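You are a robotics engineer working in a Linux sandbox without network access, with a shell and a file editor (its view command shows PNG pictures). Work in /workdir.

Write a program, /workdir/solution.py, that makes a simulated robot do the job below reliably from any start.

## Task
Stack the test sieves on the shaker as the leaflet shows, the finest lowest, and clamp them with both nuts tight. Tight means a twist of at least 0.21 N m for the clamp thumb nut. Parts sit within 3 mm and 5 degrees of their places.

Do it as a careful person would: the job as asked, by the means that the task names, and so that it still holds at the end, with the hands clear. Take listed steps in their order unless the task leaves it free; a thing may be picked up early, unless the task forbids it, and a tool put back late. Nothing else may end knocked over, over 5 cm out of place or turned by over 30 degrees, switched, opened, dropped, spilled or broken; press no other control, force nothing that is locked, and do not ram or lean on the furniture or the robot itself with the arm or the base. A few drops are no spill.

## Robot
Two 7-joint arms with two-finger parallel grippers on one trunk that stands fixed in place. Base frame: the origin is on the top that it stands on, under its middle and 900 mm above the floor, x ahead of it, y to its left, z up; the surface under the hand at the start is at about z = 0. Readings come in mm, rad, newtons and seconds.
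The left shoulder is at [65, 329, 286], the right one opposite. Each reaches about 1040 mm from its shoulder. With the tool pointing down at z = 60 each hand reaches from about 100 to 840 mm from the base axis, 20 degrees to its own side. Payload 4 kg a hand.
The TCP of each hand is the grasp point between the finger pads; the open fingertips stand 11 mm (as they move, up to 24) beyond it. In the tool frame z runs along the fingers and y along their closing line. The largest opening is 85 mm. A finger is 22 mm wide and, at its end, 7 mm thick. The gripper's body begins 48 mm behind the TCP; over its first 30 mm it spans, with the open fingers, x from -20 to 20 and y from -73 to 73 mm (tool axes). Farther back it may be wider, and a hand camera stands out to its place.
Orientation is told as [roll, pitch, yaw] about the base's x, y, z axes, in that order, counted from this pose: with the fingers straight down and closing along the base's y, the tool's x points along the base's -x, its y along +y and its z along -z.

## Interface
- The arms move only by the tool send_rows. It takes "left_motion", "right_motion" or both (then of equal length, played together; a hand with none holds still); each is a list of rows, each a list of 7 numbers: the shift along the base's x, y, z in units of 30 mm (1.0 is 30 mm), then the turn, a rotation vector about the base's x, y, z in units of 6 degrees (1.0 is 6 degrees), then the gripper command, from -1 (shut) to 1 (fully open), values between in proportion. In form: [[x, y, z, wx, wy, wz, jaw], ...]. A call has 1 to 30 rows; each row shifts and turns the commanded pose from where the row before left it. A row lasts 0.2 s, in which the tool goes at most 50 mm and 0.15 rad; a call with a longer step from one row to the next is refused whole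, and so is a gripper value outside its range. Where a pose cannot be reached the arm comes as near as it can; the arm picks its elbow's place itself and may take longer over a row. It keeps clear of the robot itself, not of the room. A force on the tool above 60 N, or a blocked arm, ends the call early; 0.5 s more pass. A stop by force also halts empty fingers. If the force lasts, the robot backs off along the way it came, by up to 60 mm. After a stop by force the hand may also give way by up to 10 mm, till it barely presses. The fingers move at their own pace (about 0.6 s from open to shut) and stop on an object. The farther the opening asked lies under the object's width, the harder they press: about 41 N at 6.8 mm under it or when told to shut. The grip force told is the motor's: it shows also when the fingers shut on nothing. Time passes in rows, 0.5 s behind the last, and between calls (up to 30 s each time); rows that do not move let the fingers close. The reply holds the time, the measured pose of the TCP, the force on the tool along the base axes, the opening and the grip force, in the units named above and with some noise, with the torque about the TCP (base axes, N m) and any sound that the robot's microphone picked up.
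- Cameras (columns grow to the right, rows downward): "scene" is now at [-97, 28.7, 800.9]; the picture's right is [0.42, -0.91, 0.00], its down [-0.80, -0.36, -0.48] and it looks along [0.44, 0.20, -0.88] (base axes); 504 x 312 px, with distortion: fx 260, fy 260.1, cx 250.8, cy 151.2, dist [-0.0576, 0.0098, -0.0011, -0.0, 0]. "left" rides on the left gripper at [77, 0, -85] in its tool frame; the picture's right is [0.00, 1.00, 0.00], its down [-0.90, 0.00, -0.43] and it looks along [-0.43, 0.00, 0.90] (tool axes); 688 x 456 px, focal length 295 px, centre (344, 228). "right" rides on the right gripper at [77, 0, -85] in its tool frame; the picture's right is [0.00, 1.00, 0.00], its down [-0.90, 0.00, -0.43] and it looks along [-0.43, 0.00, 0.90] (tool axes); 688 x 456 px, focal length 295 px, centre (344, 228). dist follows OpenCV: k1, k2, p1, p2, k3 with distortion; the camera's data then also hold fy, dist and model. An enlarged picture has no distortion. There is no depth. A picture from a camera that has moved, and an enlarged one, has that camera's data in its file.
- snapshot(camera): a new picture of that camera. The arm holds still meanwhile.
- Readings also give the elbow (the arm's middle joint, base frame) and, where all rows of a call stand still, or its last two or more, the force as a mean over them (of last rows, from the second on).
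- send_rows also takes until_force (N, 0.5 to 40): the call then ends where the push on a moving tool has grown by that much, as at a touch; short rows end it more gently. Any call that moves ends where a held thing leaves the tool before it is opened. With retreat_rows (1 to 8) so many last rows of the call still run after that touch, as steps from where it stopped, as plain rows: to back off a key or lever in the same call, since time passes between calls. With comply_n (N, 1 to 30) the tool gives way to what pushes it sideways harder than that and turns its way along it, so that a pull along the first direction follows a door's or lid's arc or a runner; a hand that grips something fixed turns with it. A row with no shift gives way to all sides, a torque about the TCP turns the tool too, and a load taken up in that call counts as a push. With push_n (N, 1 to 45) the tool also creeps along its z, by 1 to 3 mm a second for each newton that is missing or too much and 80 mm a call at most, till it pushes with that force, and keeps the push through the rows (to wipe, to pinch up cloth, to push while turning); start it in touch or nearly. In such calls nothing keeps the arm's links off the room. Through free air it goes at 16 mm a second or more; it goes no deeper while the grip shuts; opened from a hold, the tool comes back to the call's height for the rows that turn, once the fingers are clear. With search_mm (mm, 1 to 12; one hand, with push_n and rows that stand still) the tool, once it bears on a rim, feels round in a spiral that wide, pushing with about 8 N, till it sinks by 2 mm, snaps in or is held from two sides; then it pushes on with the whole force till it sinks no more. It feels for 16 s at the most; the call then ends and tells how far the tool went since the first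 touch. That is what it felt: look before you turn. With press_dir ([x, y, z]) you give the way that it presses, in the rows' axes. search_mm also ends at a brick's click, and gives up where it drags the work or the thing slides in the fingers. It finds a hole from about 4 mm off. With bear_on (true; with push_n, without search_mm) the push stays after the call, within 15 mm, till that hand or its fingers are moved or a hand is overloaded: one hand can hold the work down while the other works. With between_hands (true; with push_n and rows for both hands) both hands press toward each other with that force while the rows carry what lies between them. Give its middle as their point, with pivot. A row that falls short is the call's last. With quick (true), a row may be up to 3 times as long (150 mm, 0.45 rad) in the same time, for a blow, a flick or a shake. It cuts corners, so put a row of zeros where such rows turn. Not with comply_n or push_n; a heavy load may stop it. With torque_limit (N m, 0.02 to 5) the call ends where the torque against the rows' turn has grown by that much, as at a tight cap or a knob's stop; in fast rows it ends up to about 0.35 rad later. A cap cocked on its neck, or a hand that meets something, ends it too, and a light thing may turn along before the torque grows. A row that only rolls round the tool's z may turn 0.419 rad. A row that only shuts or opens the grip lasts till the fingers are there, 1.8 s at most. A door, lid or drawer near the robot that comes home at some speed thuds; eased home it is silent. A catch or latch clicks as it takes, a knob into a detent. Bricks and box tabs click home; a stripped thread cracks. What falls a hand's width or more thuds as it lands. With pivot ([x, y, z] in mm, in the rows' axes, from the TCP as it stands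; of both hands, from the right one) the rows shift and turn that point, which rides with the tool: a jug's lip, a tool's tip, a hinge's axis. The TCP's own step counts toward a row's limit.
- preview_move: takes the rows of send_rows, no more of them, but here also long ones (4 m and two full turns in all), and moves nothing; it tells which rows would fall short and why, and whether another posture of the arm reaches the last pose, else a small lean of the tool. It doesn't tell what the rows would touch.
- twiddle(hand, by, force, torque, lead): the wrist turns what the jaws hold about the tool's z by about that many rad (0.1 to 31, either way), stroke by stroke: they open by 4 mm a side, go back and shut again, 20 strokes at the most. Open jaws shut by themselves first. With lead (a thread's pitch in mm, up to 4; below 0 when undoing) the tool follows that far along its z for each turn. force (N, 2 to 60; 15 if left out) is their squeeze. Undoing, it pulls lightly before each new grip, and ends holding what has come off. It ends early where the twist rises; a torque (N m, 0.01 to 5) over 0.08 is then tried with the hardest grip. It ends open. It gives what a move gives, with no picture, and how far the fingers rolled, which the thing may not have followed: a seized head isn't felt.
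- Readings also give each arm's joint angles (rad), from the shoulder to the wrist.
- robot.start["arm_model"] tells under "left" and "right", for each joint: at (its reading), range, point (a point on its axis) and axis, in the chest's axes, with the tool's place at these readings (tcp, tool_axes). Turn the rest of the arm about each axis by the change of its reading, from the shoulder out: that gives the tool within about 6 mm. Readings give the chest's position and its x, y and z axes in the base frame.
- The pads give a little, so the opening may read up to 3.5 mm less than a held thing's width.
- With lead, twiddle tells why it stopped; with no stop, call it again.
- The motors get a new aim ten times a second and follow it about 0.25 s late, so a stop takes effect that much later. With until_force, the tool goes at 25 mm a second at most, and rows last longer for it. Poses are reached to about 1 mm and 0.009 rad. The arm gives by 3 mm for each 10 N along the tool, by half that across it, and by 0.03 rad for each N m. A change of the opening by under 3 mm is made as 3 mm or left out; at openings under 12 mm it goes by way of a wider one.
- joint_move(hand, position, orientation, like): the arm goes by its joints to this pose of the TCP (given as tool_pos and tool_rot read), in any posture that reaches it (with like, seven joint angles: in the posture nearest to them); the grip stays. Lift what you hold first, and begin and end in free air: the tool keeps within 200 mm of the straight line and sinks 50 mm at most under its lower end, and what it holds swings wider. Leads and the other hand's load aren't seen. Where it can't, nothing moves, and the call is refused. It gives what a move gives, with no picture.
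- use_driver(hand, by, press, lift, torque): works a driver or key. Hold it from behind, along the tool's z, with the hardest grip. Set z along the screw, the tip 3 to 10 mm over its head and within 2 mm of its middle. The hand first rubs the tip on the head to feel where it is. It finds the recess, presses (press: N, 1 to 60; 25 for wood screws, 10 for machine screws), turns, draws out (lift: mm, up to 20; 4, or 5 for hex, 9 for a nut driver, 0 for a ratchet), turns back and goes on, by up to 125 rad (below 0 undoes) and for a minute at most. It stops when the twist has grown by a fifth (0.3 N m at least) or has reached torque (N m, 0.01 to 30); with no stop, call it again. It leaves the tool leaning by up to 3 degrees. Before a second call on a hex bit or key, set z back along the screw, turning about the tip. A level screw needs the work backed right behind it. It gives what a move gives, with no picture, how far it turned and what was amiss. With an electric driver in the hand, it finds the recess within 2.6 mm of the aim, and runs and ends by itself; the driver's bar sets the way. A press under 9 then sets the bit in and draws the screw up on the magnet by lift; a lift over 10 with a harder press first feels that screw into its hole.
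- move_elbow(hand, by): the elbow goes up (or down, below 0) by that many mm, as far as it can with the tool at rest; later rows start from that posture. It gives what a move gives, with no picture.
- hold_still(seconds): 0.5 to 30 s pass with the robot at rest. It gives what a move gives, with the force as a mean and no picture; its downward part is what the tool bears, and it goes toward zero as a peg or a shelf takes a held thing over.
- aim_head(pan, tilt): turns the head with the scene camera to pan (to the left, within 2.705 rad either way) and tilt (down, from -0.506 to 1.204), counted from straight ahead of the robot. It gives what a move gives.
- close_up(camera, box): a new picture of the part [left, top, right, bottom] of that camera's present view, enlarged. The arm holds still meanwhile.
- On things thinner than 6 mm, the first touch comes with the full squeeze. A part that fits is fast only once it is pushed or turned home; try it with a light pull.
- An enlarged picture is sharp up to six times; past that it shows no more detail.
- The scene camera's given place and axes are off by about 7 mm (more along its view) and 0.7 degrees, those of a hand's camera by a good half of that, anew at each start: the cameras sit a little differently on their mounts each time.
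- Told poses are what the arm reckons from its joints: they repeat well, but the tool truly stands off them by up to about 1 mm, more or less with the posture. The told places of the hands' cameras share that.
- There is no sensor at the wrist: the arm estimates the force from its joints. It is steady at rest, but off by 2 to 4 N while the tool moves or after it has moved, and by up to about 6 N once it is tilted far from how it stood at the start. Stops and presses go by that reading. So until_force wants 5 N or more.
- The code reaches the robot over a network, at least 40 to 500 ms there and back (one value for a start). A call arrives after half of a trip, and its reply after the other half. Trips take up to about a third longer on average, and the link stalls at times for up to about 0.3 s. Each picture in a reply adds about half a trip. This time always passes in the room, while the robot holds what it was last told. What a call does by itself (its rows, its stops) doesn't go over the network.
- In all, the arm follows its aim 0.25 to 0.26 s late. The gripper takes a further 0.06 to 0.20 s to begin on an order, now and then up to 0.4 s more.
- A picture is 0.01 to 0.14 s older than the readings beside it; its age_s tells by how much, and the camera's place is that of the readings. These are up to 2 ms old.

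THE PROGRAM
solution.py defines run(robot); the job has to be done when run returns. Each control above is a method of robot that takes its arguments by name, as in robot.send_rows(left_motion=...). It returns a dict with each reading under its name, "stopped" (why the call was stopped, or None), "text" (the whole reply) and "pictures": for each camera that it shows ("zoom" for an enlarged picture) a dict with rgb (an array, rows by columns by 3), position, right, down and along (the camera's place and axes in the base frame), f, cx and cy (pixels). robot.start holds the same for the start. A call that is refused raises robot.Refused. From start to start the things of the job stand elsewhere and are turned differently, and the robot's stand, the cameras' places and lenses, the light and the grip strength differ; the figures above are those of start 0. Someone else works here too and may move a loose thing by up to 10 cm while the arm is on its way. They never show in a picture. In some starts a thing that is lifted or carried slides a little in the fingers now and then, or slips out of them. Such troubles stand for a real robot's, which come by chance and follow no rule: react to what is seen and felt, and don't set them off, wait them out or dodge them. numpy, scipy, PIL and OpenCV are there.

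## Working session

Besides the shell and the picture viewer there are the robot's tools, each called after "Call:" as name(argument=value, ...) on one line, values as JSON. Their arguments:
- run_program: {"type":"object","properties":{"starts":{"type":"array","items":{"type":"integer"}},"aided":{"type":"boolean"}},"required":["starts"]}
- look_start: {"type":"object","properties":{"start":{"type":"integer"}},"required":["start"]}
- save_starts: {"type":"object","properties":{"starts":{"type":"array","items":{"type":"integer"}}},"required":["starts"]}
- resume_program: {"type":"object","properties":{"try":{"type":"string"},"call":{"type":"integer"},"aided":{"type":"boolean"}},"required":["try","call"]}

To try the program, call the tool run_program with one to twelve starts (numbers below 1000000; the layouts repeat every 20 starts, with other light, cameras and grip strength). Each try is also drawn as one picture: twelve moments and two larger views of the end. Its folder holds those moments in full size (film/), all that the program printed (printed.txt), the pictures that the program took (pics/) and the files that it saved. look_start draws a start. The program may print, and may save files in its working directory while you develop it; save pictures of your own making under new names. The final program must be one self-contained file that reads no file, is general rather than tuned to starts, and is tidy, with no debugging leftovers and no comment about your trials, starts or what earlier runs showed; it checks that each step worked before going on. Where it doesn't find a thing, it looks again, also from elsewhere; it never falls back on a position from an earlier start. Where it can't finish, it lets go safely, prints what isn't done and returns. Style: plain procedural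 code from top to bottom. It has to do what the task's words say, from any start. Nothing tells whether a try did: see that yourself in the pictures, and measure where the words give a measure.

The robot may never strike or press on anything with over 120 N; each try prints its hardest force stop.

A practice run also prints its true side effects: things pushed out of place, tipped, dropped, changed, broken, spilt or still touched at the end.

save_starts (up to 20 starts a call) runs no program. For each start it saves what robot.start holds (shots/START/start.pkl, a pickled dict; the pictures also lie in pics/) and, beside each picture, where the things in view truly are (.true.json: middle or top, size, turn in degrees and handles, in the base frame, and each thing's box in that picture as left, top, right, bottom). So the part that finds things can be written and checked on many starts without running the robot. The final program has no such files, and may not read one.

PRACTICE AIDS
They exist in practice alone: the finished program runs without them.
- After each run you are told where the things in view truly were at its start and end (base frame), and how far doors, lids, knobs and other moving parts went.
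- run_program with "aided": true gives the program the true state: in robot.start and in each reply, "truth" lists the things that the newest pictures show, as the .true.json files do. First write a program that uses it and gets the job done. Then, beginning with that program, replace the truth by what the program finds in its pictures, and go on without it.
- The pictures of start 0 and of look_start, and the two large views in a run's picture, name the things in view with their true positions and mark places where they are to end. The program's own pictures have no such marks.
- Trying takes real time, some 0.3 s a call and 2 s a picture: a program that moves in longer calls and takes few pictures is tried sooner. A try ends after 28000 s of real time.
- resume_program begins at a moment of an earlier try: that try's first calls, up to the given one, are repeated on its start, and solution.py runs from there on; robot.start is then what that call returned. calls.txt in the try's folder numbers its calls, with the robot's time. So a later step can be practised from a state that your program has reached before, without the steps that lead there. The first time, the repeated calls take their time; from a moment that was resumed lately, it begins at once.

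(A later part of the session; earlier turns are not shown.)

```bash
cd /workdir && wc -l src/*.py && cat src/1_head.py && cat src/4_arm.py
```

```text
  203 src/1_head.py
  219 src/2_vision.py
  210 src/3_find.py
  149 src/4_arm.py
  209 src/5_plan.py
  403 src/6_job.py
 1393 total
"""Stack the test sieves on the shaker, finest lowest, and clamp them with the bar and both nuts.

Lengths are in mm. A pose is a pair (R, t): three axes as columns, and a place, in the base frame.
The hand cameras survey the bench and are calibrated on it; every part is found by fitting the edges
of its known shape to the pictures, and is measured again in the hand before it is put in place.
"""
import cv2
import numpy as np
from numpy.lib.stride_tricks import sliding_window_view
from scipy.ndimage import uniform_filter1d
from scipy.spatial.transform import Rotation

UP = np.array([0.0, 0.0, 1.0])
FINGERS_DOWN = np.diag([-1.0, 1.0, -1.0])
CAMERA_PLACE = np.array([76.8, 0.0, -84.1])
CAMERA_AXES = np.array([[0, -0.9028, -0.4301], [1, 0, 0], [0, -0.4301, 0.9028]])

BOARD_SIZE, BOARD_TOP = (620, 260), 12.0
ROD_OFFSET, ROD_TOP = 58.0, 235.0
SIEVE_HUES = {'200 um sieve': 260, '400 um sieve': 220, '600 um sieve': 131,
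              '800 um sieve': 47, '1000 um sieve': 24, '1200 um sieve': 2}
STACK = ['pan', *SIEVE_HUES, 'lid']
NUTS = ['first nut', 'second nut']


class Trouble(Exception):
    """A step that did not work."""


# ---------------------------------------------------------------- geometry

def unit(v):
    return v / np.maximum(np.linalg.norm(v, axis=-1, keepdims=True), 1e-9)


def turn(vector):
    return Rotation.from_rotvec(vector).as_matrix()


def yawed(degrees):
    return turn(np.multiply.outer(np.radians(degrees), UP))


def angle(a, b):
    return np.degrees(np.arccos(np.clip(np.sum(unit(a) * unit(b), -1), -1, 1)))


def aligning(a, b):
    """The smallest turn that takes direction a to direction b."""
    axis = np.cross(a, b) + [1e-7, 0, 0]
    return turn(unit(axis) * np.radians(angle(a, b))[..., None])


def compose(a, b):
    return a[0] @ b[0], a[0] @ b[1] + a[1]


def inverse(pose):
    return pose[0].T, -pose[1] @ pose[0]


def shifted(pose, by):
    return pose[0], pose[1] + by


def tool_axes(roll, pitch, yaw):
    return Rotation.from_euler('xyz', [roll, pitch, yaw], degrees=True).as_matrix() @ FINGERS_DOWN


def directions(step, lean=180):
    """Directions about step degrees apart that lean up to so many degrees from straight up."""
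    found = []
    for tilt in np.radians(np.arange(0, lean + 1, step)):
        count = max(1, round(360 * np.sin(tilt) / step))
        around = np.arange(count) * 2 * np.pi / count
        found += [[np.sin(tilt) * np.cos(a), np.sin(tilt) * np.sin(a), np.cos(tilt)] for a in around]
    return np.array(found)


def grid(*ranges):
    return np.stack(np.meshgrid(*ranges, indexing='ij'), -1).reshape(-1, len(ranges))


def span(half, step):
    return np.linspace(-half, half, 2 * int(np.ceil(half / step)) + 1)


# ---------------------------------------------------------------- shapes

def make_shape(tubes=(), slabs=(), circles=(), barrels=(), frames=(), step=4.0):
    """A solid and its edges, in the part's own axes, with z up through its middle.

    tubes (x, inner radius, outer radius, bottom, top) and slabs (half length, half width, bottom, top)
    are the solid; circles (x, radius, z), frames (half length, half width, z) and the sides of
    barrels (x, radius, bottom, top) are the lines that show in a picture.
    """
    points, tangents = [], []
    for x, radius, z in circles:
        a = np.linspace(0, 2 * np.pi, max(12, round(2 * np.pi * radius / step)), endpoint=False)
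        points.append(np.c_[x + radius * np.cos(a), radius * np.sin(a), np.full(len(a), z)])
        tangents.append(np.c_[-np.sin(a), np.cos(a), np.zeros(len(a))])
    for length, width, z in frames:
        for side in (-1, 1):
            for edge, along in ((grid(span(length - step, step), [side * width], [z]), [1, 0, 0]),
                                (grid([side * length], span(width - step, step), [z]), [0, 1, 0])):
                points.append(edge)
                tangents.append(np.tile(along, (len(edge), 1)))
    sides = [(x, radius * side, (bottom + top) / 2 + z) for x, radius, bottom, top in barrels
             for side in (-1, 1) for z in span((top - bottom) / 2 - 2, step)]
    points = np.vstack(points)
    return {'tubes': tubes, 'slabs': slabs, 'points': points, 'tangents': np.vstack(tangents),
            'sides': np.array(sides).reshape(-1, 3), 'size': np.linalg.norm(points, axis=1).max()}


SIEVE = make_shape(
    tubes=[(0, 26, 29, -6.5, 12.6), (0, 0, 25.5, -13, -6.5)], barrels=[(0, 29, -7, 13)], step=3.0,
    circles=[(0, 28.4, 13), (0, 29, 12.4), (0, 26.4, 13), (0, 25.25, -6.3), (0, 28.9, -7), (0, 25.5, -13)])
LID = make_shape(
    tubes=[(0, 0, 28, -6, -2), (0, 0, 29, -6, -3), (0, 0, 25.5, -12, -6), (0, 0, 12, -2, 11.5)],
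    barrels=[(0, 12, -2, 11)], step=3.0,
    circles=[(0, 27.95, -2), (0, 29, -3), (0, 29, -6), (0, 11.9, 11.2), (0, 12, -2), (0, 25.5, -12)])
NUT = make_shape(
    tubes=[(0, 4.3, 14.7, -4.5, 7.3), (0, 4.3, 7.4, -7.3, -4.5)], barrels=[(0, 15.2, -4.5, 7.5)], step=1.5,
    circles=[(0, 14.4, 7.5), (0, 15, 6.9), (0, 4.45, 6.8), (0, 15, -3.9), (0, 14.4, -4.5),
             (0, 7.2, -7.2), (0, 7.5, -4.5), (0, 4.45, -6.8)])
BAR = make_shape(
    slabs=[(73.8, 12.8, -4.8, 4.8)], frames=[(73.8, 12.8, 4.8), (73.8, 12.8, -4.8)],
    circles=[(x, 5, z) for x in (-ROD_OFFSET, ROD_OFFSET) for z in (-4.8, 4.8)])
SHAKER = make_shape(
    slabs=[(80, 50, -34, 0)], tubes=[(0, 26.2, 32.2, 0, 6)], frames=[(80, 50, -2)],
    circles=[(0, 26.2, 6), (0, 32.2, 6), (0, 32.2, 0), (0, 26.2, 0)],
    barrels=[(x, 6, 10, 160) for x in (-ROD_OFFSET, ROD_OFFSET)], step=6.0)


def rod_tips(*offsets):
    return make_shape(tubes=[(x, 0, 4, -24, -1) for x in offsets], barrels=[(x, 4, -14, -1) for x in offsets],
                      circles=[(x, radius, z) for x in offsets for radius, z in ((3, 0), (4, -1))], step=0.8)


ONE_TIP, BOTH_TIPS = rod_tips(0), rod_tips(-ROD_OFFSET, ROD_OFFSET)


def shape_of(name):
    return NUT if name in NUTS else {'lid': LID, 'bar': BAR, 'shaker': SHAKER}.get(name, SIEVE)


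def inside(shape, points, skin=0.15):
    x, y, z = np.moveaxis(points, -1, 0)
    found = np.zeros(x.shape, bool)
    for middle, inner, outer, bottom, top in shape['tubes']:
        radius = np.hypot(x - middle, y)
        found |= (radius > (inner and inner + skin)) & (radius < outer - skin) & (z > bottom + skin) & (z < top - skin)
    for length, width, bottom, top in shape['slabs']:
        found |= (abs(x) < length - skin) & (abs(y) < width - skin) & (z > bottom + skin) & (z < top - skin)
    return found


def outline(shape, eyes):
    """For each eye (in the part's axes): points on the edges, their tangents, and which of them it sees."""
    x, radius, z = shape['sides'].T
    bearing = np.arctan2(eyes[:, 1:2], eyes[:, :1] - x)
    bearing = bearing + np.arccos(np.clip(radius / np.hypot(eyes[:, 1:2], eyes[:, :1] - x + 1e-6), -1, 1))
    sides = np.stack([x + radius * np.cos(bearing), radius * np.sin(bearing), z + 0 * bearing], -1)
    fixed = np.broadcast_to(shape['points'], (len(eyes), *shape['points'].shape))
    points = np.concatenate([fixed, sides], 1).astype(np.float32)
    tangents = np.vstack([shape['tangents'], np.tile(UP, (len(x), 1))])
    rays = unit(eyes[:, None] - points).astype(np.float32)
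    seen = np.ones(points.shape[:2], bool)
    for distance in (1, 2, 3.5, *np.arange(5, 58, 2.5)):
        seen &= ~inside(shape, points + np.float32(distance) * rays)
    return points, tangents, seen


def fingertip(opening):
    """How far the fingertips stand beyond the TCP."""
    return np.sqrt(57.0 ** 2 - (opening / 2 - 4.9) ** 2) - 32.5


def finger_boxes(opening):
    """Fingers, knuckles and palm as boxes (lowest corner, highest corner) in the tool's axes."""
    gap, tip = opening / 2, fingertip(opening)
    half = [([-11, gap, -30], [11, gap + 7.5, tip]),
            ([-11, gap, -30], [11, gap + 14, tip - 7]),
            ([-19, gap, -50], [19, min(gap + 31, 73), tip - 42]),
            ([-20, 0, -75], [20, max(gap + 25, 62), -34])]
    mirrored = [([low[0], -high[1], low[2]], [high[0], -low[1], high[2]]) for low, high in half]
    return np.array(half + mirrored, float)


def gripper_points(opening):
    """Points on the skin of the gripper, its camera and the wrist, in the tool's axes."""
    boxes = [*finger_boxes(opening), ([37, -12, -116], [96, 12, -84]), ([-54, -16, -121], [-37, 16, -85]),
             ([44, -45, -169], [76, 45, -137])]
    parts = []
    for low, high in boxes:
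        points = grid(*[np.linspace(a, b, int((b - a) / 9) + 2) for a, b in zip(low, high)])
        parts.append(points[((points == low) | (points == high)).any(1)])
    ring = yawed(np.arange(0, 360, 12))[:, :, 0]
    for radius, heights in ((37, np.arange(-150, -60, 14)), (45, np.arange(-330, -150, 25))):
        parts += [ring * radius + UP * z for z in heights]
    return np.vstack(parts)


# ---------------------------------------------------------------- arms and hands

HANDS = {'right': 1, 'left': -1}
UPPER_ARM, FOREARM, WRIST_TO_TCP = 420.8, 314.3, 309.5
SAFE_HEIGHT = 330.0


def posture(w, hand, R, t):
    """Elbow-up joint angles for tool poses, and how much room (about in radians) they leave before a limit."""
    mirror = np.array([1, HANDS[hand], 1])
    R = R * mirror * mirror[:, None]
    shoulder = w['shoulder'][hand] * mirror
    wrist = t * mirror - WRIST_TO_TCP * R[..., 2] - shoulder
    x, y, z = np.moveaxis(wrist, -1, 0)
    reach = np.linalg.norm(wrist, axis=-1)
    heading = np.arctan2(y, x)
    elbow = np.arccos(np.clip((reach ** 2 - UPPER_ARM ** 2 - FOREARM ** 2) / (2 * UPPER_ARM * FOREARM), -1, 1))
    lean = np.arctan2(np.hypot(x, y), z) - np.arctan2(FOREARM * np.sin(elbow), UPPER_ARM + FOREARM * np.cos(elbow))
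    forearm = turn(np.multiply.outer(heading, UP)) @ turn(np.multiply.outer(lean + elbow, [0, 1, 0]))
    rest = np.swapaxes(forearm, -1, -2) @ R
    twist, bend = np.arctan2(-rest[..., 1, 2], rest[..., 0, 2]), np.arccos(np.clip(rest[..., 2, 2], -1, 1))
    roll = np.arctan2(rest[..., 2, 1], rest[..., 2, 0])
    rooms = [2.2 - abs(heading), elbow - 0.35, 2.44 - elbow, 2.3 - abs(twist), bend - 0.25, 1.97 - bend, 2.9 - abs(roll)]
    for column, needed in ((-shoulder[:2], 85), (shoulder[:2] * [0, -2], 115)):
        along = np.clip(wrist[..., :2] @ column / (x * x + y * y + 1), 0, 1)
        rooms.append((np.linalg.norm(along[..., None] * wrist[..., :2] - column, axis=-1) - needed) / 100)
    return np.stack([heading, lean, 0 * x, elbow, twist, bend, roll], -1), np.min(rooms, 0)


def reached_by(w, hand, angles):
    """The tool pose that such joint angles give."""
    heading, lean, _, elbow, twist, bend, roll = angles
    mirror = np.array([1, HANDS[hand], 1])
    upper_arm, forearm = Rotation.from_euler('ZY', [[heading, lean], [heading, lean + elbow]]).as_matrix()
    R = forearm @ Rotation.from_euler('ZYZ', [-twist, bend, np.pi - roll]).as_matrix()
    reach = UPPER_ARM * upper_arm[:, 2] + FOREARM * forearm[:, 2] + WRIST_TO_TCP * R[:, 2]
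    return R * mirror * mirror[:, None], w['shoulder'][hand] + reach * mirror


def tool_pose(w, hand):
    reply = w['reply']
    return tool_axes(*np.degrees(reply[f'{hand}_tool_rot'])), np.array(reply[f'{hand}_tool_pos'], float)


def opening_of(w, hand):
    return w['reply'][f'{hand}_opening']


def note(w, hand, reply):
    """Take in the reply to a move, and notice when the held thing has left the fingers."""
    w['reply'] = reply
    w['aim'][hand] = tool_pose(w, hand)
    held = w['held']
    if held and opening_of(w, held['hand']) < held['width'] - 12:
        w['held'], w['stale'] = None, True
        raise Trouble(f"the {held['name']} slipped out of the fingers")
    return reply['stopped']


def glide(w, hand, pose, step=40.0, touch=None):
    """Go straight to a pose. With touch (N), stop at a touch and tell whether there was one."""
    jaw = float(np.clip(w['jaw'][hand] / 42.5 - 1, -1, 1))
    options = {'until_force': touch} if touch else {}
    for _ in range(2):
        R, t = w['aim'][hand]
        shift, swivel = pose[1] - t, np.degrees(Rotation.from_matrix(pose[0] @ R.T).as_rotvec())
        count = int(max(1, np.ceil(np.linalg.norm(shift) / step), np.ceil(np.linalg.norm(swivel) / 7)))
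        row = [*(shift / count / 30).tolist(), *(swivel / count / 6).tolist(), jaw]
        for done in range(0, count, 30):
            rows = {f'{hand}_motion': [row] * min(30, count - done)}
            stopped = note(w, hand, w['robot'].send_rows(**rows, **options))
            if stopped and touch:
                return True
            if stopped:
                raise Trouble(f'the {hand} arm was {stopped}')
        R, t = w['aim'][hand]
        if np.linalg.norm(t - pose[1]) < 5 and angle(R.T, pose[0].T).max() < 3:
            w['aim'][hand] = pose
            return False
    raise Trouble(f'the {hand} arm fell short of its aim')


def set_jaw(w, hand, opening):
    w['jaw'][hand] = opening
    glide(w, hand, w['aim'][hand])


def swing(w, hand, pose):
    """A long move by the joints, in stages that keep the hand over the bench's things and under its shelf."""
    here = tool_pose(w, hand)
    first, last = posture(w, hand, *here)[0], posture(w, hand, *pose)[0]
    w['parked'][hand] = False
    for share in np.linspace(0, 1, int(abs(last - first)[:6].max() / 0.6) + 2)[1:]:
        angles = first + share * (last - first)
        R, t = reached_by(w, hand, angles)
        t[2] = here[1][2] + share * (pose[1][2] - here[1][2])
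        orientation = Rotation.from_matrix(R @ FINGERS_DOWN).as_euler('xyz')
        try:
            reply = w['robot'].joint_move(hand=hand, position=t.tolist(), orientation=orientation.tolist(),
                                          like=angles.tolist())
        except w['robot'].Refused as refusal:
            raise Trouble(f'the {hand} arm cannot go there: {refusal}') from refusal
        if note(w, hand, reply):
            raise Trouble(f"the {hand} arm was {reply['stopped']}")
    note(w, hand, w['robot'].hold_still(seconds=0.5))


def back_out(w, hand):
    """Go up again along the way that the hand came down."""
    while w['way_back'][hand]:
        glide(w, hand, w['way_back'][hand][-1])
        w['way_back'][hand].pop()


def park(w, hand):
    back_out(w, hand)
    if not w['parked'][hand]:
        swing(w, hand, (tool_axes(0, 0, 150 * HANDS[hand]), np.array([140.0, -600 * HANDS[hand], 370])))
        w['parked'][hand] = True


def go(w, hand, way):
    """With the other hand out of the way, swing to the first pose of a way and glide down through the rest."""
    park(w, 'left' if hand == 'right' else 'right')
    back_out(w, hand)
    swing(w, hand, way[0])
    for behind, ahead in zip(way, way[1:]):
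        w['way_back'][hand].append(behind)
        glide(w, hand, ahead)


def look(w, hand, point=None, radius=None):
    """A view from a hand's camera; with a point, enlarged to about the radius round it."""
    if point is None:
        picture = w['robot'].snapshot(camera=hand)['pictures'][hand]
    else:
        lens, (R, t) = w['lens'][hand], tool_pose(w, hand)
        size = np.array(np.shape(lens['rgb'])[1::-1])
        local = ((point - t) @ R - CAMERA_PLACE) @ CAMERA_AXES
        half = size / size[1] * np.clip(lens['f'] * radius * np.linalg.norm(local) / local[2] ** 2, 38, size[1] / 2)
        middle = np.clip([lens['cx'], lens['cy']] + lens['f'] * local[:2] / local[2], half, size - half)
        box = np.rint([*(middle - half), *(middle + half)]).astype(int).tolist()
        picture = w['robot'].close_up(camera=hand, box=box)['pictures']['zoom']
    view = mount_view(make_view(picture, hand, opening_of(w, hand)), w['mount'].get(hand, np.zeros(6)))
    view['white'] = w['white'].get(hand)
    w['aim'][hand] = view['tool']
    return view
```

```bash
cd /workdir && cat src/5_plan.py
```

```text
# ---------------------------------------------------------------- planning

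LEVEL_STEP = 4.0
STANDOFF = 110.0
LEAST_ROOM = 3
HOVER_HEIGHT = 295.0


def grips_of(name):
    """Ways to hold a thing: width, height of the middle of the grip on it, how far the fingertips go past that,
    how far they may stay back for the ground's sake, and the most that the tool may lean from the thing's axis."""
    if name in NUTS:
        return [(30, 1.5, 4.5, 4.5, 180)]
    return {'lid': [(23, 5, 4.5, 3, 10), (58, -4, 3, 4, 180)], 'bar': [(26, 0, 3, 3, 30)]}.get(name, [(58, 3, 6, 8, 180)])


def rods(w):
    R, t = w['shaker']
    return [np.r_[(t + side * ROD_OFFSET * R[:, 0])[:2], ROD_TOP] for side in (-1, 1)]


def room_map(w, without):
    """For each level and cell over the bench, the distance to the nearest obstacle but the named thing."""
    cells, heights = plane(0, MAP_STEP), w['clutter'].copy()
    things = {name: pose for name, pose in w['things'].items() if name != without}
    solids = [body(shape_of(name), pose) for name, pose in {**things, 'shaker': w['shaker']}.items()]
    for points in solids + [w['rests']]:
        x, y = np.rint((points[:, :2] - cells[0, 0, :2]) / MAP_STEP).astype(int).T
        np.maximum.at(heights, (y.clip(0, heights.shape[0] - 1), x.clip(0, heights.shape[1] - 1)), points[:, 2])
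    columns = [(rod, 6.5, ROD_TOP) for rod in rods(w)] + [(w['shoulder'][hand], 55, 400) for hand in HANDS]
    columns += [(np.zeros(3), 50, 400), (w['shaker'][1], 24, 40 + 20 * min(len(w['placed']), len(STACK)))]
    for place, radius, top in columns:
        heights = np.where(np.linalg.norm(cells[..., :2] - place[:2], axis=2) < radius, np.maximum(heights, top), heights)
    levels, below = [], 0
    for z in np.arange(0, 400, LEVEL_STEP):
        beside = cv2.distanceTransform((heights <= z).astype(np.uint8), cv2.DIST_L2, 5) * MAP_STEP
        below = np.minimum(np.minimum(beside, 60), below + LEVEL_STEP if levels else 60)
        levels.append(below.astype(np.uint8))
    return np.array(levels)


def room(rooms, points, R, t):
    """For each tool pose, the least distance from these points of the hand to an obstacle."""
    cells = (points @ np.swapaxes(R, -1, -2) + t[..., None, :] - plane(0, 500)[0, 0]) / [MAP_STEP, MAP_STEP, LEVEL_STEP]
    x, y, z = np.moveaxis(np.clip(cells + [0.5, 0.5, 0], 0, np.array(rooms.shape[::-1]) - 1).astype(int), -1, 0)
    return rooms[z, y, x].min(-1)


def height_over_ground(w, points, R, t):
    world = points @ np.swapaxes(R, -1, -2) + t[..., None, :]
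    return (world[..., 2] - BOARD_TOP * (beyond_board(w['board'], world) < 2)).min(-1)


def passable(w, hand, way, rooms, points):
    """Whether a hand can glide through these poses, all turned alike, within its limits and touching nothing."""
    R = way[0][0]
    line = np.vstack([np.linspace(a[1], b[1], int(np.linalg.norm(a[1] - b[1]) / 12) + 2) for a, b in zip(way, way[1:])])
    angles, slack = posture(w, hand, R, line)
    return slack.min() > 0 and abs(np.diff(angles, axis=0)).max() < 0.5 and room(rooms, points, R, line).min() >= LEAST_ROOM


def way_down(w, hand, way, rooms, points):
    """These poses with one at the safe height put before them, or None if there is no such way."""
    R, t = way[0]
    outward = unit((t - w['shoulder'][hand]) * [1, 1, 0])
    for shift in (0, -40, 40, -80, 80, -130, 130, -190):
        whole = [(R, t + shift * outward + UP * max(SAFE_HEIGHT - t[2], 0)), *way]
        if passable(w, hand, whole, rooms, points):
            return whole
    return None


def reaches(w, hand, point):
    return posture(w, hand, yawed(np.arange(0, 360, 30)) @ FINGERS_DOWN, np.r_[point[:2], HOVER_HEIGHT])[1].max() > 0.1


def lost(w, name, why):
    """The trouble with a thing that cannot be had where it was seen: it has to be looked for again."""
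    w['wrong'].setdefault(name, []).append(w['things'][name][1])
    w['stale'] = True
    return Trouble(why)


def plan_grasp(w, name, pose, now=None):
    """The best way to take a thing: along its axis if that can be, and with room to spare. Of two about as good,
    the one like the plan that is being followed now."""
    shape, rooms, options = shape_of(name), room_map(w, name), []
    around = [0, 180] if shape is BAR else np.arange(0, 360, 12)
    spin, lean, aside = grid(around, np.arange(-170, 181, 10), [0, -6, 6]).T
    R_all = pose[0] @ yawed(spin) @ turn(np.outer(np.radians(lean), [0, 1, 0])) @ FINGERS_DOWN
    slant = angle(R_all[:, :, 2], -UP)
    for rank, (width, middle, depth, most_rise, most_lean) in enumerate(grips_of(name)):
        opening = width + 14
        points = gripper_points(opening)
        both = np.vstack([points, gripper_points(width)])
        t_all = (pose[1] + middle * pose[0][:, 2] + (depth - fingertip(width)) * R_all[:, :, 2]
                 + aside[:, None] * R_all[:, :, 0])
        for hand in HANDS:
            slack = np.minimum(posture(w, hand, R_all, t_all)[1],
                               posture(w, hand, R_all, t_all - STANDOFF * R_all[:, :, 2])[1])
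            keep = (slack > 0) & (slant < 58) & (abs(lean) <= most_lean)
            R, t = R_all[keep], t_all[keep]
            rise = np.maximum(1.5 - height_over_ground(w, both, R, t), 0)
            t = t + np.outer(rise, UP)
            free = np.min([room(rooms, points, R, t - back * R[:, :, 2]) for back in (0, 30, 70)], 0)
            cost = (np.interp(abs(lean[keep]), [0, 10, 20, 180], [0, 0.5, 1.4, 4.6]) + slant[keep] / 120 + rank
                    + abs(aside[keep]) / 15 + rise / 6 + 4 * (rise > most_rise)
                    + 6 / (free + 2.0) + 0.03 / (slack[keep] + 0.05) + 0.5 * (pose[1][1] * HANDS[hand] > 60)
                    + 2 * (not reaches(w, hand, seat_of(w, name, hand)[1])))
            for failed_hand, axes in w['failed'].get(name, []):
                cost += (failed_hand == hand) * (0.3 + (angle(np.swapaxes(R, 1, 2), axes.T).max(1) < 25))
            if now:
                cost -= 0.3 * (now['hand'] == hand) * (angle(np.swapaxes(R, 1, 2), now['grasp'][0].T).max(1) < 15)
            options += [(cost[k], hand, R[k], t[k], width, opening, points)
                        for k in np.flatnonzero(free >= LEAST_ROOM)]
    for _, hand, R, t, width, opening, points in sorted(options, key=lambda option: option[0])[:150]:
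        way = way_down(w, hand, [(R, t - STANDOFF * R[:, 2]), (R, t)], rooms, points)
        if way:
            return {'hand': hand, 'way': way[:-1], 'grasp': (R, t), 'width': width, 'opening': opening}
    raise lost(w, name, f'there is no room to take the {name}')


def side_view(w, name, plan):
    """A pose at the safe height from which the camera sees the thing from another side than before the grasp."""
    (R, top), point, rooms = plan['way'][0], w['things'][name][1], room_map(w, name)
    places = top + grid(span(150, 50), span(150, 50), [0])
    eyes = places + R @ CAMERA_PLACE
    local = (point - eyes) @ R @ CAMERA_AXES
    across, down = (local[:, :2] / local[:, 2:]).T
    sight = np.array([room(rooms, np.linspace(point, eye, 30)[4:], np.eye(3), np.zeros(3)) for eye in eyes])
    merit = (np.minimum(angle(eyes - point, plan['way'][-1][1] + R @ CAMERA_PLACE - point), 25)
             + np.minimum(sight, 25) - np.linalg.norm(places - top, axis=1) / 100)
    usable = ((abs(across) < 0.8) & (abs(down + 0.27) < 0.3) & (posture(w, plan['hand'], R, places)[1] > 0.05)
              & (room(rooms, gripper_points(85), R, places) > 20))
    return R, places[np.argmax(merit + 100 * usable)] if usable.any() else top


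def seat_of(w, name, hand):
    """The pose in which a thing belongs; for a nut, on the tip of the free rod that is nearer to this arm."""
    R, t = w['shaker']
    if name in NUTS:
        free = [rod for rod in rods(w) if all(np.linalg.norm(rod - used) > 30 for _, used in w['nuts'].values())]
        return R, min(free, key=lambda rod: np.linalg.norm(rod - w['shoulder'][hand]))
    return R, np.r_[t[:2], 216 if name == 'bar' else 198 if name == 'lid' else 59 + 20 * STACK.index(name)]


def tool_for(held, seat, R):
    """The tool pose, turned as nearly like R as may be, that brings the held thing into its seat."""
    axes = R @ held['pose'][0]
    if held['name'] == 'bar':
        flip = np.sign(np.sum(axes * seat[0], 0))
        R = seat[0] * [flip[0], flip[0] * flip[2], flip[2]] @ held['pose'][0].T
    else:
        R = aligning(axes[:, 2], UP) @ R
    return R, seat[1] - R @ held['pose'][1]


def plan_placing(w, seat):
    """A way to a pose from which the camera sights the seat, with the hand so turned that it then passes between
    the rods; None if the thing is held too askew for that."""
    held = w['held']
    hand, name = held['hand'], held['name']
    if angle(held['pose'][0][:, 2], -UP) > (14 if name in NUTS else 22):
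        return None
    rooms, points = room_map(w, name), gripper_points(held['width'] + 8)
    support = seat[1][2] + (-14 if name in NUTS or name == 'bar' else -7)
    options = []
    for yaw in np.arange(0, 360, 3):
        R, t = tool_for(held, seat, yawed(yaw) @ FINGERS_DOWN)
        sight = (R, seat[1] - R @ [*((42, 55) if name == 'bar' else (77, 0)), HOVER_HEIGHT - seat[1][2]])
        slack = posture(w, hand, R, np.array([t, sight[1]]))[1].min()
        if slack > 0 and (points @ R[2]).min() + t[2] > support + 0.5:
            options.append((10 / (room(rooms, points, R, t) + 1.0) + 0.05 / (slack + 0.05), R, t, sight))
    for _, R, t, sight in sorted(options, key=lambda option: option[0]):
        way = way_down(w, hand, [sight, (R, np.r_[t[:2], HOVER_HEIGHT]), (R, t)], rooms, points)
        if way:
            return way[:2]
    return None


def plan_setting_down(w):
    """A way to a free place on the board, and the tool pose that puts the held thing down there most upright.
    Failing that, the way back to where it was taken."""
    held = w['held']
    hand, shape = held['hand'], shape_of(held['name'])
    rooms, points = room_map(w, held['name']), gripper_points(held['width'] + 14)
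    thing = shape['points'] @ held['pose'][0].T + held['pose'][1]
    points = np.vstack([points, thing])
    places = grid(span(260, 20), span(80, 20), [0]) @ w['board'][0].T + w['board'][1]
    ring = np.vstack([yawed(np.arange(0, 360, 20))[:, :, 0] * radius for radius in (0, 20, 40)]) + 2 * UP
    free = room(rooms, ring, np.eye(3), places)
    places = places[np.argsort(-np.minimum(free, 45.0) + abs(places[:, 1]) / 20)[:40:4]]
    R_all = np.array([tool_axes(roll, pitch, yaw) for roll in (0, -45, 45) if shape is BAR or not roll
                      for pitch in range(-55, 56, 5) for yaw in range(0, 360, 30)])
    tilt = angle(R_all @ held['pose'][0][:, 2], UP)
    options = []
    for rank, place in enumerate(places):
        t_all = place - R_all @ held['pose'][1]
        t_all[:, 2] -= height_over_ground(w, points, R_all, t_all)
        slack = posture(w, hand, R_all, t_all)[1]
        cost = tilt / 20 + angle(R_all[:, :, 2], -UP) / 60 + 0.03 / (abs(slack) + 0.05) + rank / 20
        options += [(cost[k], R_all[k], t_all[k]) for k in np.flatnonzero(slack > 0)]
    for _, R, t in sorted(options, key=lambda option: option[0])[:300]:
        way = way_down(w, hand, [(R, t + 20 * UP - 70 * R[:, 2]), (R, t + 20 * UP), (R, t)], rooms, points)
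        if way:
            return way[:-1], way[-1]
    return held['origin']
```

```bash
cd /workdir && cat src/6_job.py
```

```text
# ---------------------------------------------------------------- the steps of the job

SURVEY = [((415, -200, 330), (0, 20, -5)), ((350, -60, 330), (25, 15, -20)), ((310, -380, 330), (0, 20, -90)),
          ((230, -150, 340), (0, 20, -180)), ((280, -60, 340), (25, 10, -180)), ((330, -170, 340), (0, 20, -270)),
          ((330, -140, 340), (0, -10, -270))]
GOOD_FIT = 0.22
# Each turn at a nut asks for the next torque (N m): the last ones are for fingers that slip, and still over 0.21.
TIGHTENING_TORQUES = (0.33, 0.33, 0.33, 0.33, 0.29, 0.26)
UNDOING_TORQUES = (0.6, 0.6, 0.6, 0.6)
THREAD_PITCH = 1.25
TIGHT_NUT_HEIGHT = 228.5
MOST_TRIES = 10


def look_around(w):
    """Views of the bench from both hands, each time from somewhat other places."""
    views = []
    offset = yawed(140 * w['surveys']) @ [25.0 * bool(w['surveys']), 0, 0] + [0, 30, 0]
    w['surveys'] += 1
    for hand in sorted(HANDS, key=w['parked'].get):
        back_out(w, hand)
        set_jaw(w, hand, 85)
        side = HANDS[hand]
        for (x, y, z), (roll, pitch, yaw) in SURVEY:
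            try:
                go(w, hand, [(tool_axes(side * roll, pitch, side * yaw), offset + [x, side * y, z])])
                views.append(look(w, hand))
            except Trouble as trouble:
                print('One view is left out:', trouble)
    return views


def survey(w):
    """Find the board, the shaker, all that is still loose, and whatever else stands in the way."""
    views = look_around(w)
    if not w['white']:
        w['mount'] = calibrate(views)
        views = [mount_view(view, w['mount'][view['hand']]) for view in views]
        w['board'] = find_board(views)
        w['white'] = {hand: board_white([view for view in views if view['hand'] == hand], w['board']) for hand in HANDS}
    for view in views:
        view['white'] = w['white'][view['hand']]
    board, cells = w['board'], plane(0, MAP_STEP)
    (R, t), quality = find_shaker(views, board)
    if quality < GOOD_FIT:
        raise Trouble('the shaker is not to be seen')
    w['shaker'], w['things'] = (yawed(np.degrees(np.arctan2(R[1, 0], R[0, 0]))), t), {}
    beside_shaker = footprints({'shaker': w['shaker']}, 2)
    stacked = {name: seat_of(w, name, None) for name in w['placed'] if name not in NUTS}
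    stacked.update({name: (R, place) for name, (_, place) in w['nuts'].items()})
    for name in [*SIEVE_HUES, 'bar', 'lid', 'pan', *NUTS]:
        if name in w['placed']:
            continue
        free = footprints(w['things'], 2)
        points = likely_places(name, views, BOARD_TOP, free * beside_shaker * np.clip(1.3 - beyond_board(board, cells) / 250, 0, 1))
        if name in w['handled']:
            for level in (46, max([46] + [body(shape_of(below), pose)[:, 2].max() for below, pose in stacked.items()])):
                points += likely_places(name, views, level, free * (1 - beside_shaker))
            points += [seat_of(w, name, hand)[1] for hand in HANDS]
        pose = find_thing(name, views, board, points, {**stacked, **w['things']}, w['wrong'].get(name, []))
        if pose is not None:
            w['things'][name] = pose
    if 'bar' in w['things'] and not len(w['rests']):
        R, t = w['things']['bar']
        w['rests'] = grid([-43, -40, -37, 37, 40, 43], span(18, 3), [-5]) @ R.T + t
    w['clutter'] = clutter(views, board, w['things'])
    w['stale'] = False


def inspect(w, name, plan):
    """Measure a loose thing closely, from two sides, on the way to where it is thought to lie."""
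    hand, shape, point = plan['hand'], shape_of(name), w['things'][name][1]
    within, views = 22 if name in w['handled'] else 14, []
    for way in ([side_view(w, name, plan)], plan['way']):
        go(w, hand, way)
        views.append(look(w, hand, point, shape['size'] + within + 4))
    (R, t), quality = locate(shape, point, views, w['board'], within)
    if quality < GOOD_FIT or likeness(name, (R, t), views) < 0.3:
        raise lost(w, name, f'the {name} is not where it was seen')
    if angle(R[:, 2], UP) < 7:
        R = aligning(R[:, 2], UP) @ R
    points = shape['points'] @ R.T + t
    gap = (points[:, 2] - ground(w['board'], points)).min()
    if abs(gap) < 5 and shape is not BAR:
        t = t + (t - views[1]['eye']) * gap / (views[1]['eye'][2] - t[2])
    w['things'][name] = R, t
    return R, t


def feel_to(w, hand, pose, step):
    """Go on by feel; a touch that is not felt again at once was none. Tells how far from the pose the hand stays."""
    for _ in range(4):
        before = tool_pose(w, hand)[1]
        touched = glide(w, hand, pose, step, touch=6)
        here = tool_pose(w, hand)[1]
        if not touched or np.linalg.norm(here - before) < 1.5 or np.linalg.norm(here - pose[1]) < 5:
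            break
    return np.linalg.norm(here - pose[1])


def pick(w, name):
    """Take a thing: look at it from close by, come down on it by feel, look once more, and close the fingers."""
    shape = shape_of(name)
    first = plan_grasp(w, name, w['things'][name])
    w['trying'] = first['hand'], first['grasp'][0]
    pose = inspect(w, name, first)
    plan = plan_grasp(w, name, pose, first)
    hand, (R, t) = plan['hand'], plan['grasp']
    w['trying'] = hand, R
    if hand != first['hand'] or angle(R.T, first['grasp'][0].T).max() > 16:
        go(w, hand, plan['way'])
    w['jaw'][hand], w['way_back'][hand] = plan['opening'], list(plan['way'])
    glide(w, hand, plan['way'][-1])
    glide(w, hand, (R, t - 45 * R[:, 2]))
    if feel_to(w, hand, (R, t), 5) > 3:
        w['stale'] = True
        raise Trouble(f'the fingers touched something on the way to the {name}')
    view = look(w, hand, pose[1], shape['size'] + 12)
    now, quality = fit(shape, pose, [view], 3, (3, 3, 3, 4, 4, 4))
    if quality < GOOD_FIT or likeness(name, now, [view]) < 0.3:
        w['stale'] = True
        raise Trouble(f'the {name} has been moved')
    w['handled'].add(name)
    set_jaw(w, hand, 0)
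    if abs(opening_of(w, hand) - plan['width']) > 4:
        set_jaw(w, hand, plan['opening'])
        w['stale'] = True
        raise Trouble(f'the fingers did not close on the {name}')
    R_held, t_held = compose(inverse(view['tool']), now)
    w['held'] = {'name': name, 'hand': hand, 'width': plan['width'], 'pose': (R_held, t_held * [1, 0, 1]),
                 'origin': (plan['way'], plan['grasp'])}
    if glide(w, hand, (R, t + (35 if t[2] > 200 else 15) * UP), 5, touch=18):
        let_go(w, plan['opening'])
        raise Trouble(f'the {name} is stuck')
    del w['things'][name]
    back_out(w, hand)


def measure_held(w):
    """See how the thing sits in the fingers now; it may have slid or turned between the pads."""
    held = w['held']
    shape, hand = shape_of(held['name']), held['hand']
    view = look(w, hand, compose(tool_pose(w, hand), held['pose'])[1], shape['size'] + 12)
    axes, (R, t) = view['tool'][0], compose(view['tool'], held['pose'])
    turns = turn(np.outer(np.radians(sorted(span(45, 3), key=abs)), axes[:, 1])) @ R
    ray = unit(t - view['eye'])
    shifts = np.outer(span(12, 0.7), np.cross(ray, axes[:, 1]))
    starts = [(R, t)] + [pose for depth in (-5, 0, 5, 10) for pose in spot(shape, t + depth * ray, turns, shifts, [view], 1)]
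    pose, quality = best_of(fit(shape, start, [view], 2.5, (6, 1, 6, 2, 10, 2), axes) for start in starts)
    if quality < GOOD_FIT:
        raise Trouble(f"the {held['name']} cannot be made out in the fingers")
    held['pose'] = compose(inverse(view['tool']), pose)


def sight_level(shape, pose, views, swivel):
    """The pose of a level thing of known height, found within a few mm and so many degrees, and how well it fits."""
    starts = [shifted(pose, by) for by in grid([0, -2.5, 2.5], [0, -2.5, 2.5], [0])]
    return best_of(fit(shape, start, views, 2, (4, 4, 0.3, 0.05, 0.05, swivel)) for start in starts)


def measure_seat(w, hand, name, seat):
    """Sight the shaker or its rods, and give the pose in which a thing belongs as this hand sees it."""
    R, t = seat
    top = np.r_[t[:2], ROD_TOP]
    if name in NUTS:
        (_, found), quality = sight_level(ONE_TIP, (R, top), [look(w, hand, top, 16)], 0.05)
    elif name == 'pan':
        (_, found), quality = sight_level(SHAKER, w['shaker'], [look(w, hand, w['shaker'][1], 45)], 0.05)
    else:
        tips = [look(w, hand, tip, 16) for tip in rods(w)]
        (R, found), quality = sight_level(BOTH_TIPS, (R, top), tips, 2 if name == 'bar' else 0.05)
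    if quality > GOOD_FIT:
        return R, np.r_[found[:2], t[2]]
    if name in STACK[1:]:
        # The held part can hide the rods; the part below is sighted as well.
        return seat
    w['stale'] = True
    raise Trouble(f'the seat for the {name} is not where it was seen')


def measure_stack(w, hand, seat):
    """The seat, moved to right over the topmost part of the stack."""
    name = w['placed'][-1]
    below = seat_of(w, name, hand)
    view = look(w, hand, below[1], 45)
    below, quality = sight_level(SIEVE, below, [view], 0.05)
    if quality < GOOD_FIT or likeness(name, below, [view]) < 0.3:
        w['placed'].pop()
        w['stale'] = True
        raise Trouble(f'the {name} is no longer in its place')
    return seat[0], np.r_[below[1][:2], seat[1][2]]


def let_go(w, opening):
    hand, w['held'] = w['held']['hand'], None
    set_jaw(w, hand, opening)


def set_down(w):
    """Put the held thing on a free place of the board, as upright as the hand can, to take it afresh."""
    held = w['held']
    hand, name = held['hand'], held['name']
    way, (R, t) = plan_setting_down(w)
    go(w, hand, way)
    w['way_back'][hand].append(way[-1])
    feel_to(w, hand, (R, t - UP), 2)
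    R, t = compose(tool_pose(w, hand), held['pose'])
    if angle(R[:, 2], UP) < 50:
        R, t = aligning(R[:, 2], UP) @ R, np.r_[t[:2], BOARD_TOP - shape_of(name)['points'][:, 2].min()]
    w['things'][name] = R, t
    let_go(w, held['width'] + 14)
    back_out(w, hand)


def lower_into(w, seat):
    """Lower the held thing by feel, and feel round for the seat if it lands on the rim; tells whether it went in."""
    held = w['held']
    hand = held['hand']
    before, t = tool_for(held, seat, w['aim'][hand][0])
    clear = 42 if held['name'] == 'bar' else 25
    glide(w, hand, (before, t + clear * UP), 30)
    measure_held(w)
    R, t = tool_for(held, seat, before)
    if angle(R.T, before.T).max() > 5:
        return False
    glide(w, hand, (R, t + (clear - 14) * UP), 5)
    if feel_to(w, hand, (R, t - 4 * UP), 1) > 7:
        rows = {f'{hand}_motion': [[0, 0, 0, 0, 0, 0, -1]] * 5}
        note(w, hand, w['robot'].send_rows(**rows, push_n=8, search_mm=4, press_dir=[0, 0, -1]))
        feel_to(w, hand, (R, np.r_[w['aim'][hand][1][:2], t[2] - 4]), 1)
        measure_held(w)
    return compose(tool_pose(w, hand), held['pose'])[1][2] < seat[1][2] + 3


def straighten(w, hand, seat):
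    """Each part has some play in the one below: use it to bring the stack over the middle of the shaker."""
    for lift in (1.0, 0.0, -0.7):
        w['aim'][hand] = tool = tool_pose(w, hand)
        off = seat[1] - compose(tool, w['held']['pose'])[1]
        glide(w, hand, shifted(tool, np.r_[np.clip(off[:2], -0.8, 0.8), lift]))


def place(w, name):
    """Put the held thing in its seat and let go; gives the seat, or None if the thing has to be taken afresh."""
    held = w['held']
    hand = held['hand']
    seat = seat_of(w, name, hand)
    for _ in range(3):
        measure_held(w)
        way = plan_placing(w, seat)
        if way is None:
            break
        go(w, hand, way)
        seat = measure_seat(w, hand, name, seat)
        entry = measure_stack(w, hand, seat) if name in STACK[1:] else seat
        measure_held(w)
        R, t = tool_for(held, entry, way[-1][0])
        if angle(R.T, way[-1][0].T).max() < 5:
            hover = (R, np.r_[t[:2], HOVER_HEIGHT])
            glide(w, hand, hover)
            w['way_back'][hand] += [way[-1], hover]
            if lower_into(w, entry):
                if name in STACK[1:]:
                    straighten(w, hand, seat)
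                let_go(w, held['width'] + 8)
                return seat
        back_out(w, hand)
    return None


def sight_seated(w, hand, name, seat):
    """Back off from a thing that was put in its seat, and measure how it sits."""
    shape = shape_of(name)
    glide(w, hand, shifted(w['aim'][hand], 45 * UP), 15)
    view = look(w, hand, seat[1], shape['size'] + 10)
    spread = (1.5, 1.5, 4, 0.3 if shape is BAR else 5, 5, 1)
    return best_of(fit(shape, shifted(seat, up * UP), [view], 2.5, spread, seat[0]) for up in (0, 3, 6))


def check_seated(w, hand, name, seat):
    (R, t), quality = sight_seated(w, hand, name, seat)
    if quality < GOOD_FIT:
        w['stale'] = True
        raise Trouble(f'the {name} is not to be seen in its place')
    if (abs(t - seat[1]) > [3.5, 3.5, 4]).any() or angle(R[:, 2], UP) > 4:
        w['things'][name] = R, t
        raise Trouble(f'the {name} does not sit right')


def turn_nut(w, hand, place, way):
    """With the open fingers round the nut at this place, turn it down its rod till it is tight (way 1), or up till
    it comes off (way -1); tells whether it did."""
    place = place.copy()
    for torque in TIGHTENING_TORQUES if way > 0 else UNDOING_TORQUES:
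        R = w['aim'][hand][0]
        w['jaw'][hand] = 44
        glide(w, hand, (aligning(R[:, 2], -UP) @ R, place + UP * (fingertip(30) - 2.5)), 5)
        reply = w['robot'].twiddle(hand=hand, by=30 * way, lead=THREAD_PITCH * way, torque=torque)
        stopped = note(w, hand, reply) or ''
        w['way_back'][hand] = [(w['aim'][hand][0], np.r_[place[:2], SAFE_HEIGHT])]
        if opening_of(w, hand) < 26:
            w['stale'] = True
            raise Trouble('there is no nut between the fingers')
        if ('torque asked' if way > 0 else 'come off') in stopped:
            return True
        advance = reply['fingers rolled'] * THREAD_PITCH / (2 * np.pi)
        place[2] = np.clip(place[2] - advance, TIGHT_NUT_HEIGHT, ROD_TOP)
    return False


def screw_on(w, hand, name, seat):
    """Tighten the nut that stands on a rod's tip and see that it came down on the bar; if not, undo it again."""
    tight = turn_nut(w, hand, seat[1], 1)
    home = np.r_[seat[1][:2], TIGHT_NUT_HEIGHT]
    (_, t), quality = sight_seated(w, hand, name, (seat[0], home))
    if tight and (quality < GOOD_FIT or t[2] < home[2] + 3):
        w['nuts'][name] = hand, home
        return
    if quality > GOOD_FIT:
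        turn_nut(w, hand, np.r_[home[:2], t[2]], -1)
        set_jaw(w, hand, 44)
    w['stale'] = True
    raise Trouble(f'the {name} did not run down its rod')


def install(w, name):
    """Bring one thing from wherever it lies to its place, or else lay it down so that it can be taken better."""
    if w['stale'] or name not in w['things']:
        survey(w)
    if name not in w['things']:
        raise Trouble(f'the {name} is not to be seen')
    pick(w, name)
    hand = w['held']['hand']
    seat = place(w, name)
    if seat is None:
        set_down(w)
        return
    (screw_on if name in NUTS else check_seated)(w, hand, name, seat)
    w['placed'].append(name)
    back_out(w, hand)


def retighten(w, name):
    """Drawing down one end of the bar may ease the other: try a nut once more when both are on."""
    hand, place = w['nuts'][name]
    turns = yawed(np.arange(0, 360, 15)) @ FINGERS_DOWN
    R = turns[posture(w, hand, turns, place)[1].argmax()]
    go(w, hand, [(R, np.r_[place[:2], SAFE_HEIGHT]), (R, place + 45 * UP)])
    set_jaw(w, hand, 44)
    if not turn_nut(w, hand, place, 1):
        raise Trouble(f'the {name} does not get tight')
    w['tight'].append(name)
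    back_out(w, hand)


def get_clear(w, retire):
    """Put down what is held and get the hands away; a move that goes wrong is tried once more."""
    for _ in range(2):
        try:
            if w['held']:
                set_down(w)
            for hand in HANDS:
                retire(w, hand)
            return
        except Trouble as trouble:
            print('While backing off:', trouble)


def steps_left(w):
    return ([(install, name) for name in [*STACK, 'bar', *NUTS] if name not in w['placed']]
            + [(retighten, name) for name in NUTS if name not in w['tight']])


def run(robot):
    start = robot.start
    chest = np.array(start['chest position'], float)
    # All that is known of the robot, the bench and the progress of the job.
    w = {'robot': robot, 'reply': start, 'lens': start['pictures'], 'mount': {}, 'white': {},
         'shoulder': {hand: chest + np.array(start['arm_model'][hand]['point'][0]) * [1, 1, 0] for hand in HANDS},
         'jaw': dict.fromkeys(HANDS, 85), 'parked': dict.fromkeys(HANDS, False),
         'way_back': {hand: [] for hand in HANDS}, 'held': None,
         'surveys': 0, 'stale': True, 'things': {}, 'rests': np.zeros((0, 3)), 'wrong': {}, 'failed': {},
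         'handled': set(), 'placed': [], 'nuts': {}, 'tight': []}
    w['aim'] = {hand: tool_pose(w, hand) for hand in HANDS}
    tried = []
    while steps_left(w) and tried.count(steps_left(w)[0]) < MOST_TRIES and not w['held']:
        step, name = steps_left(w)[0]
        tried.append((step, name))
        w['trying'] = None
        try:
            step(w, name)
        except Trouble as trouble:
            print('Trouble:', trouble)
            if w['trying']:
                w['failed'].setdefault(name, []).append(w['trying'])
            get_clear(w, back_out)
    get_clear(w, park)
    for step, name in steps_left(w):
        print(f"Not done: the {name} is not {'in its place' if step is install else 'known to be tight'}.")
    if w['held']:
        print(f"The {w['held']['name']} could not be set down and is still in the hand.")
    if not steps_left(w):
        print('The sieves are stacked and both nuts are tight.')
```

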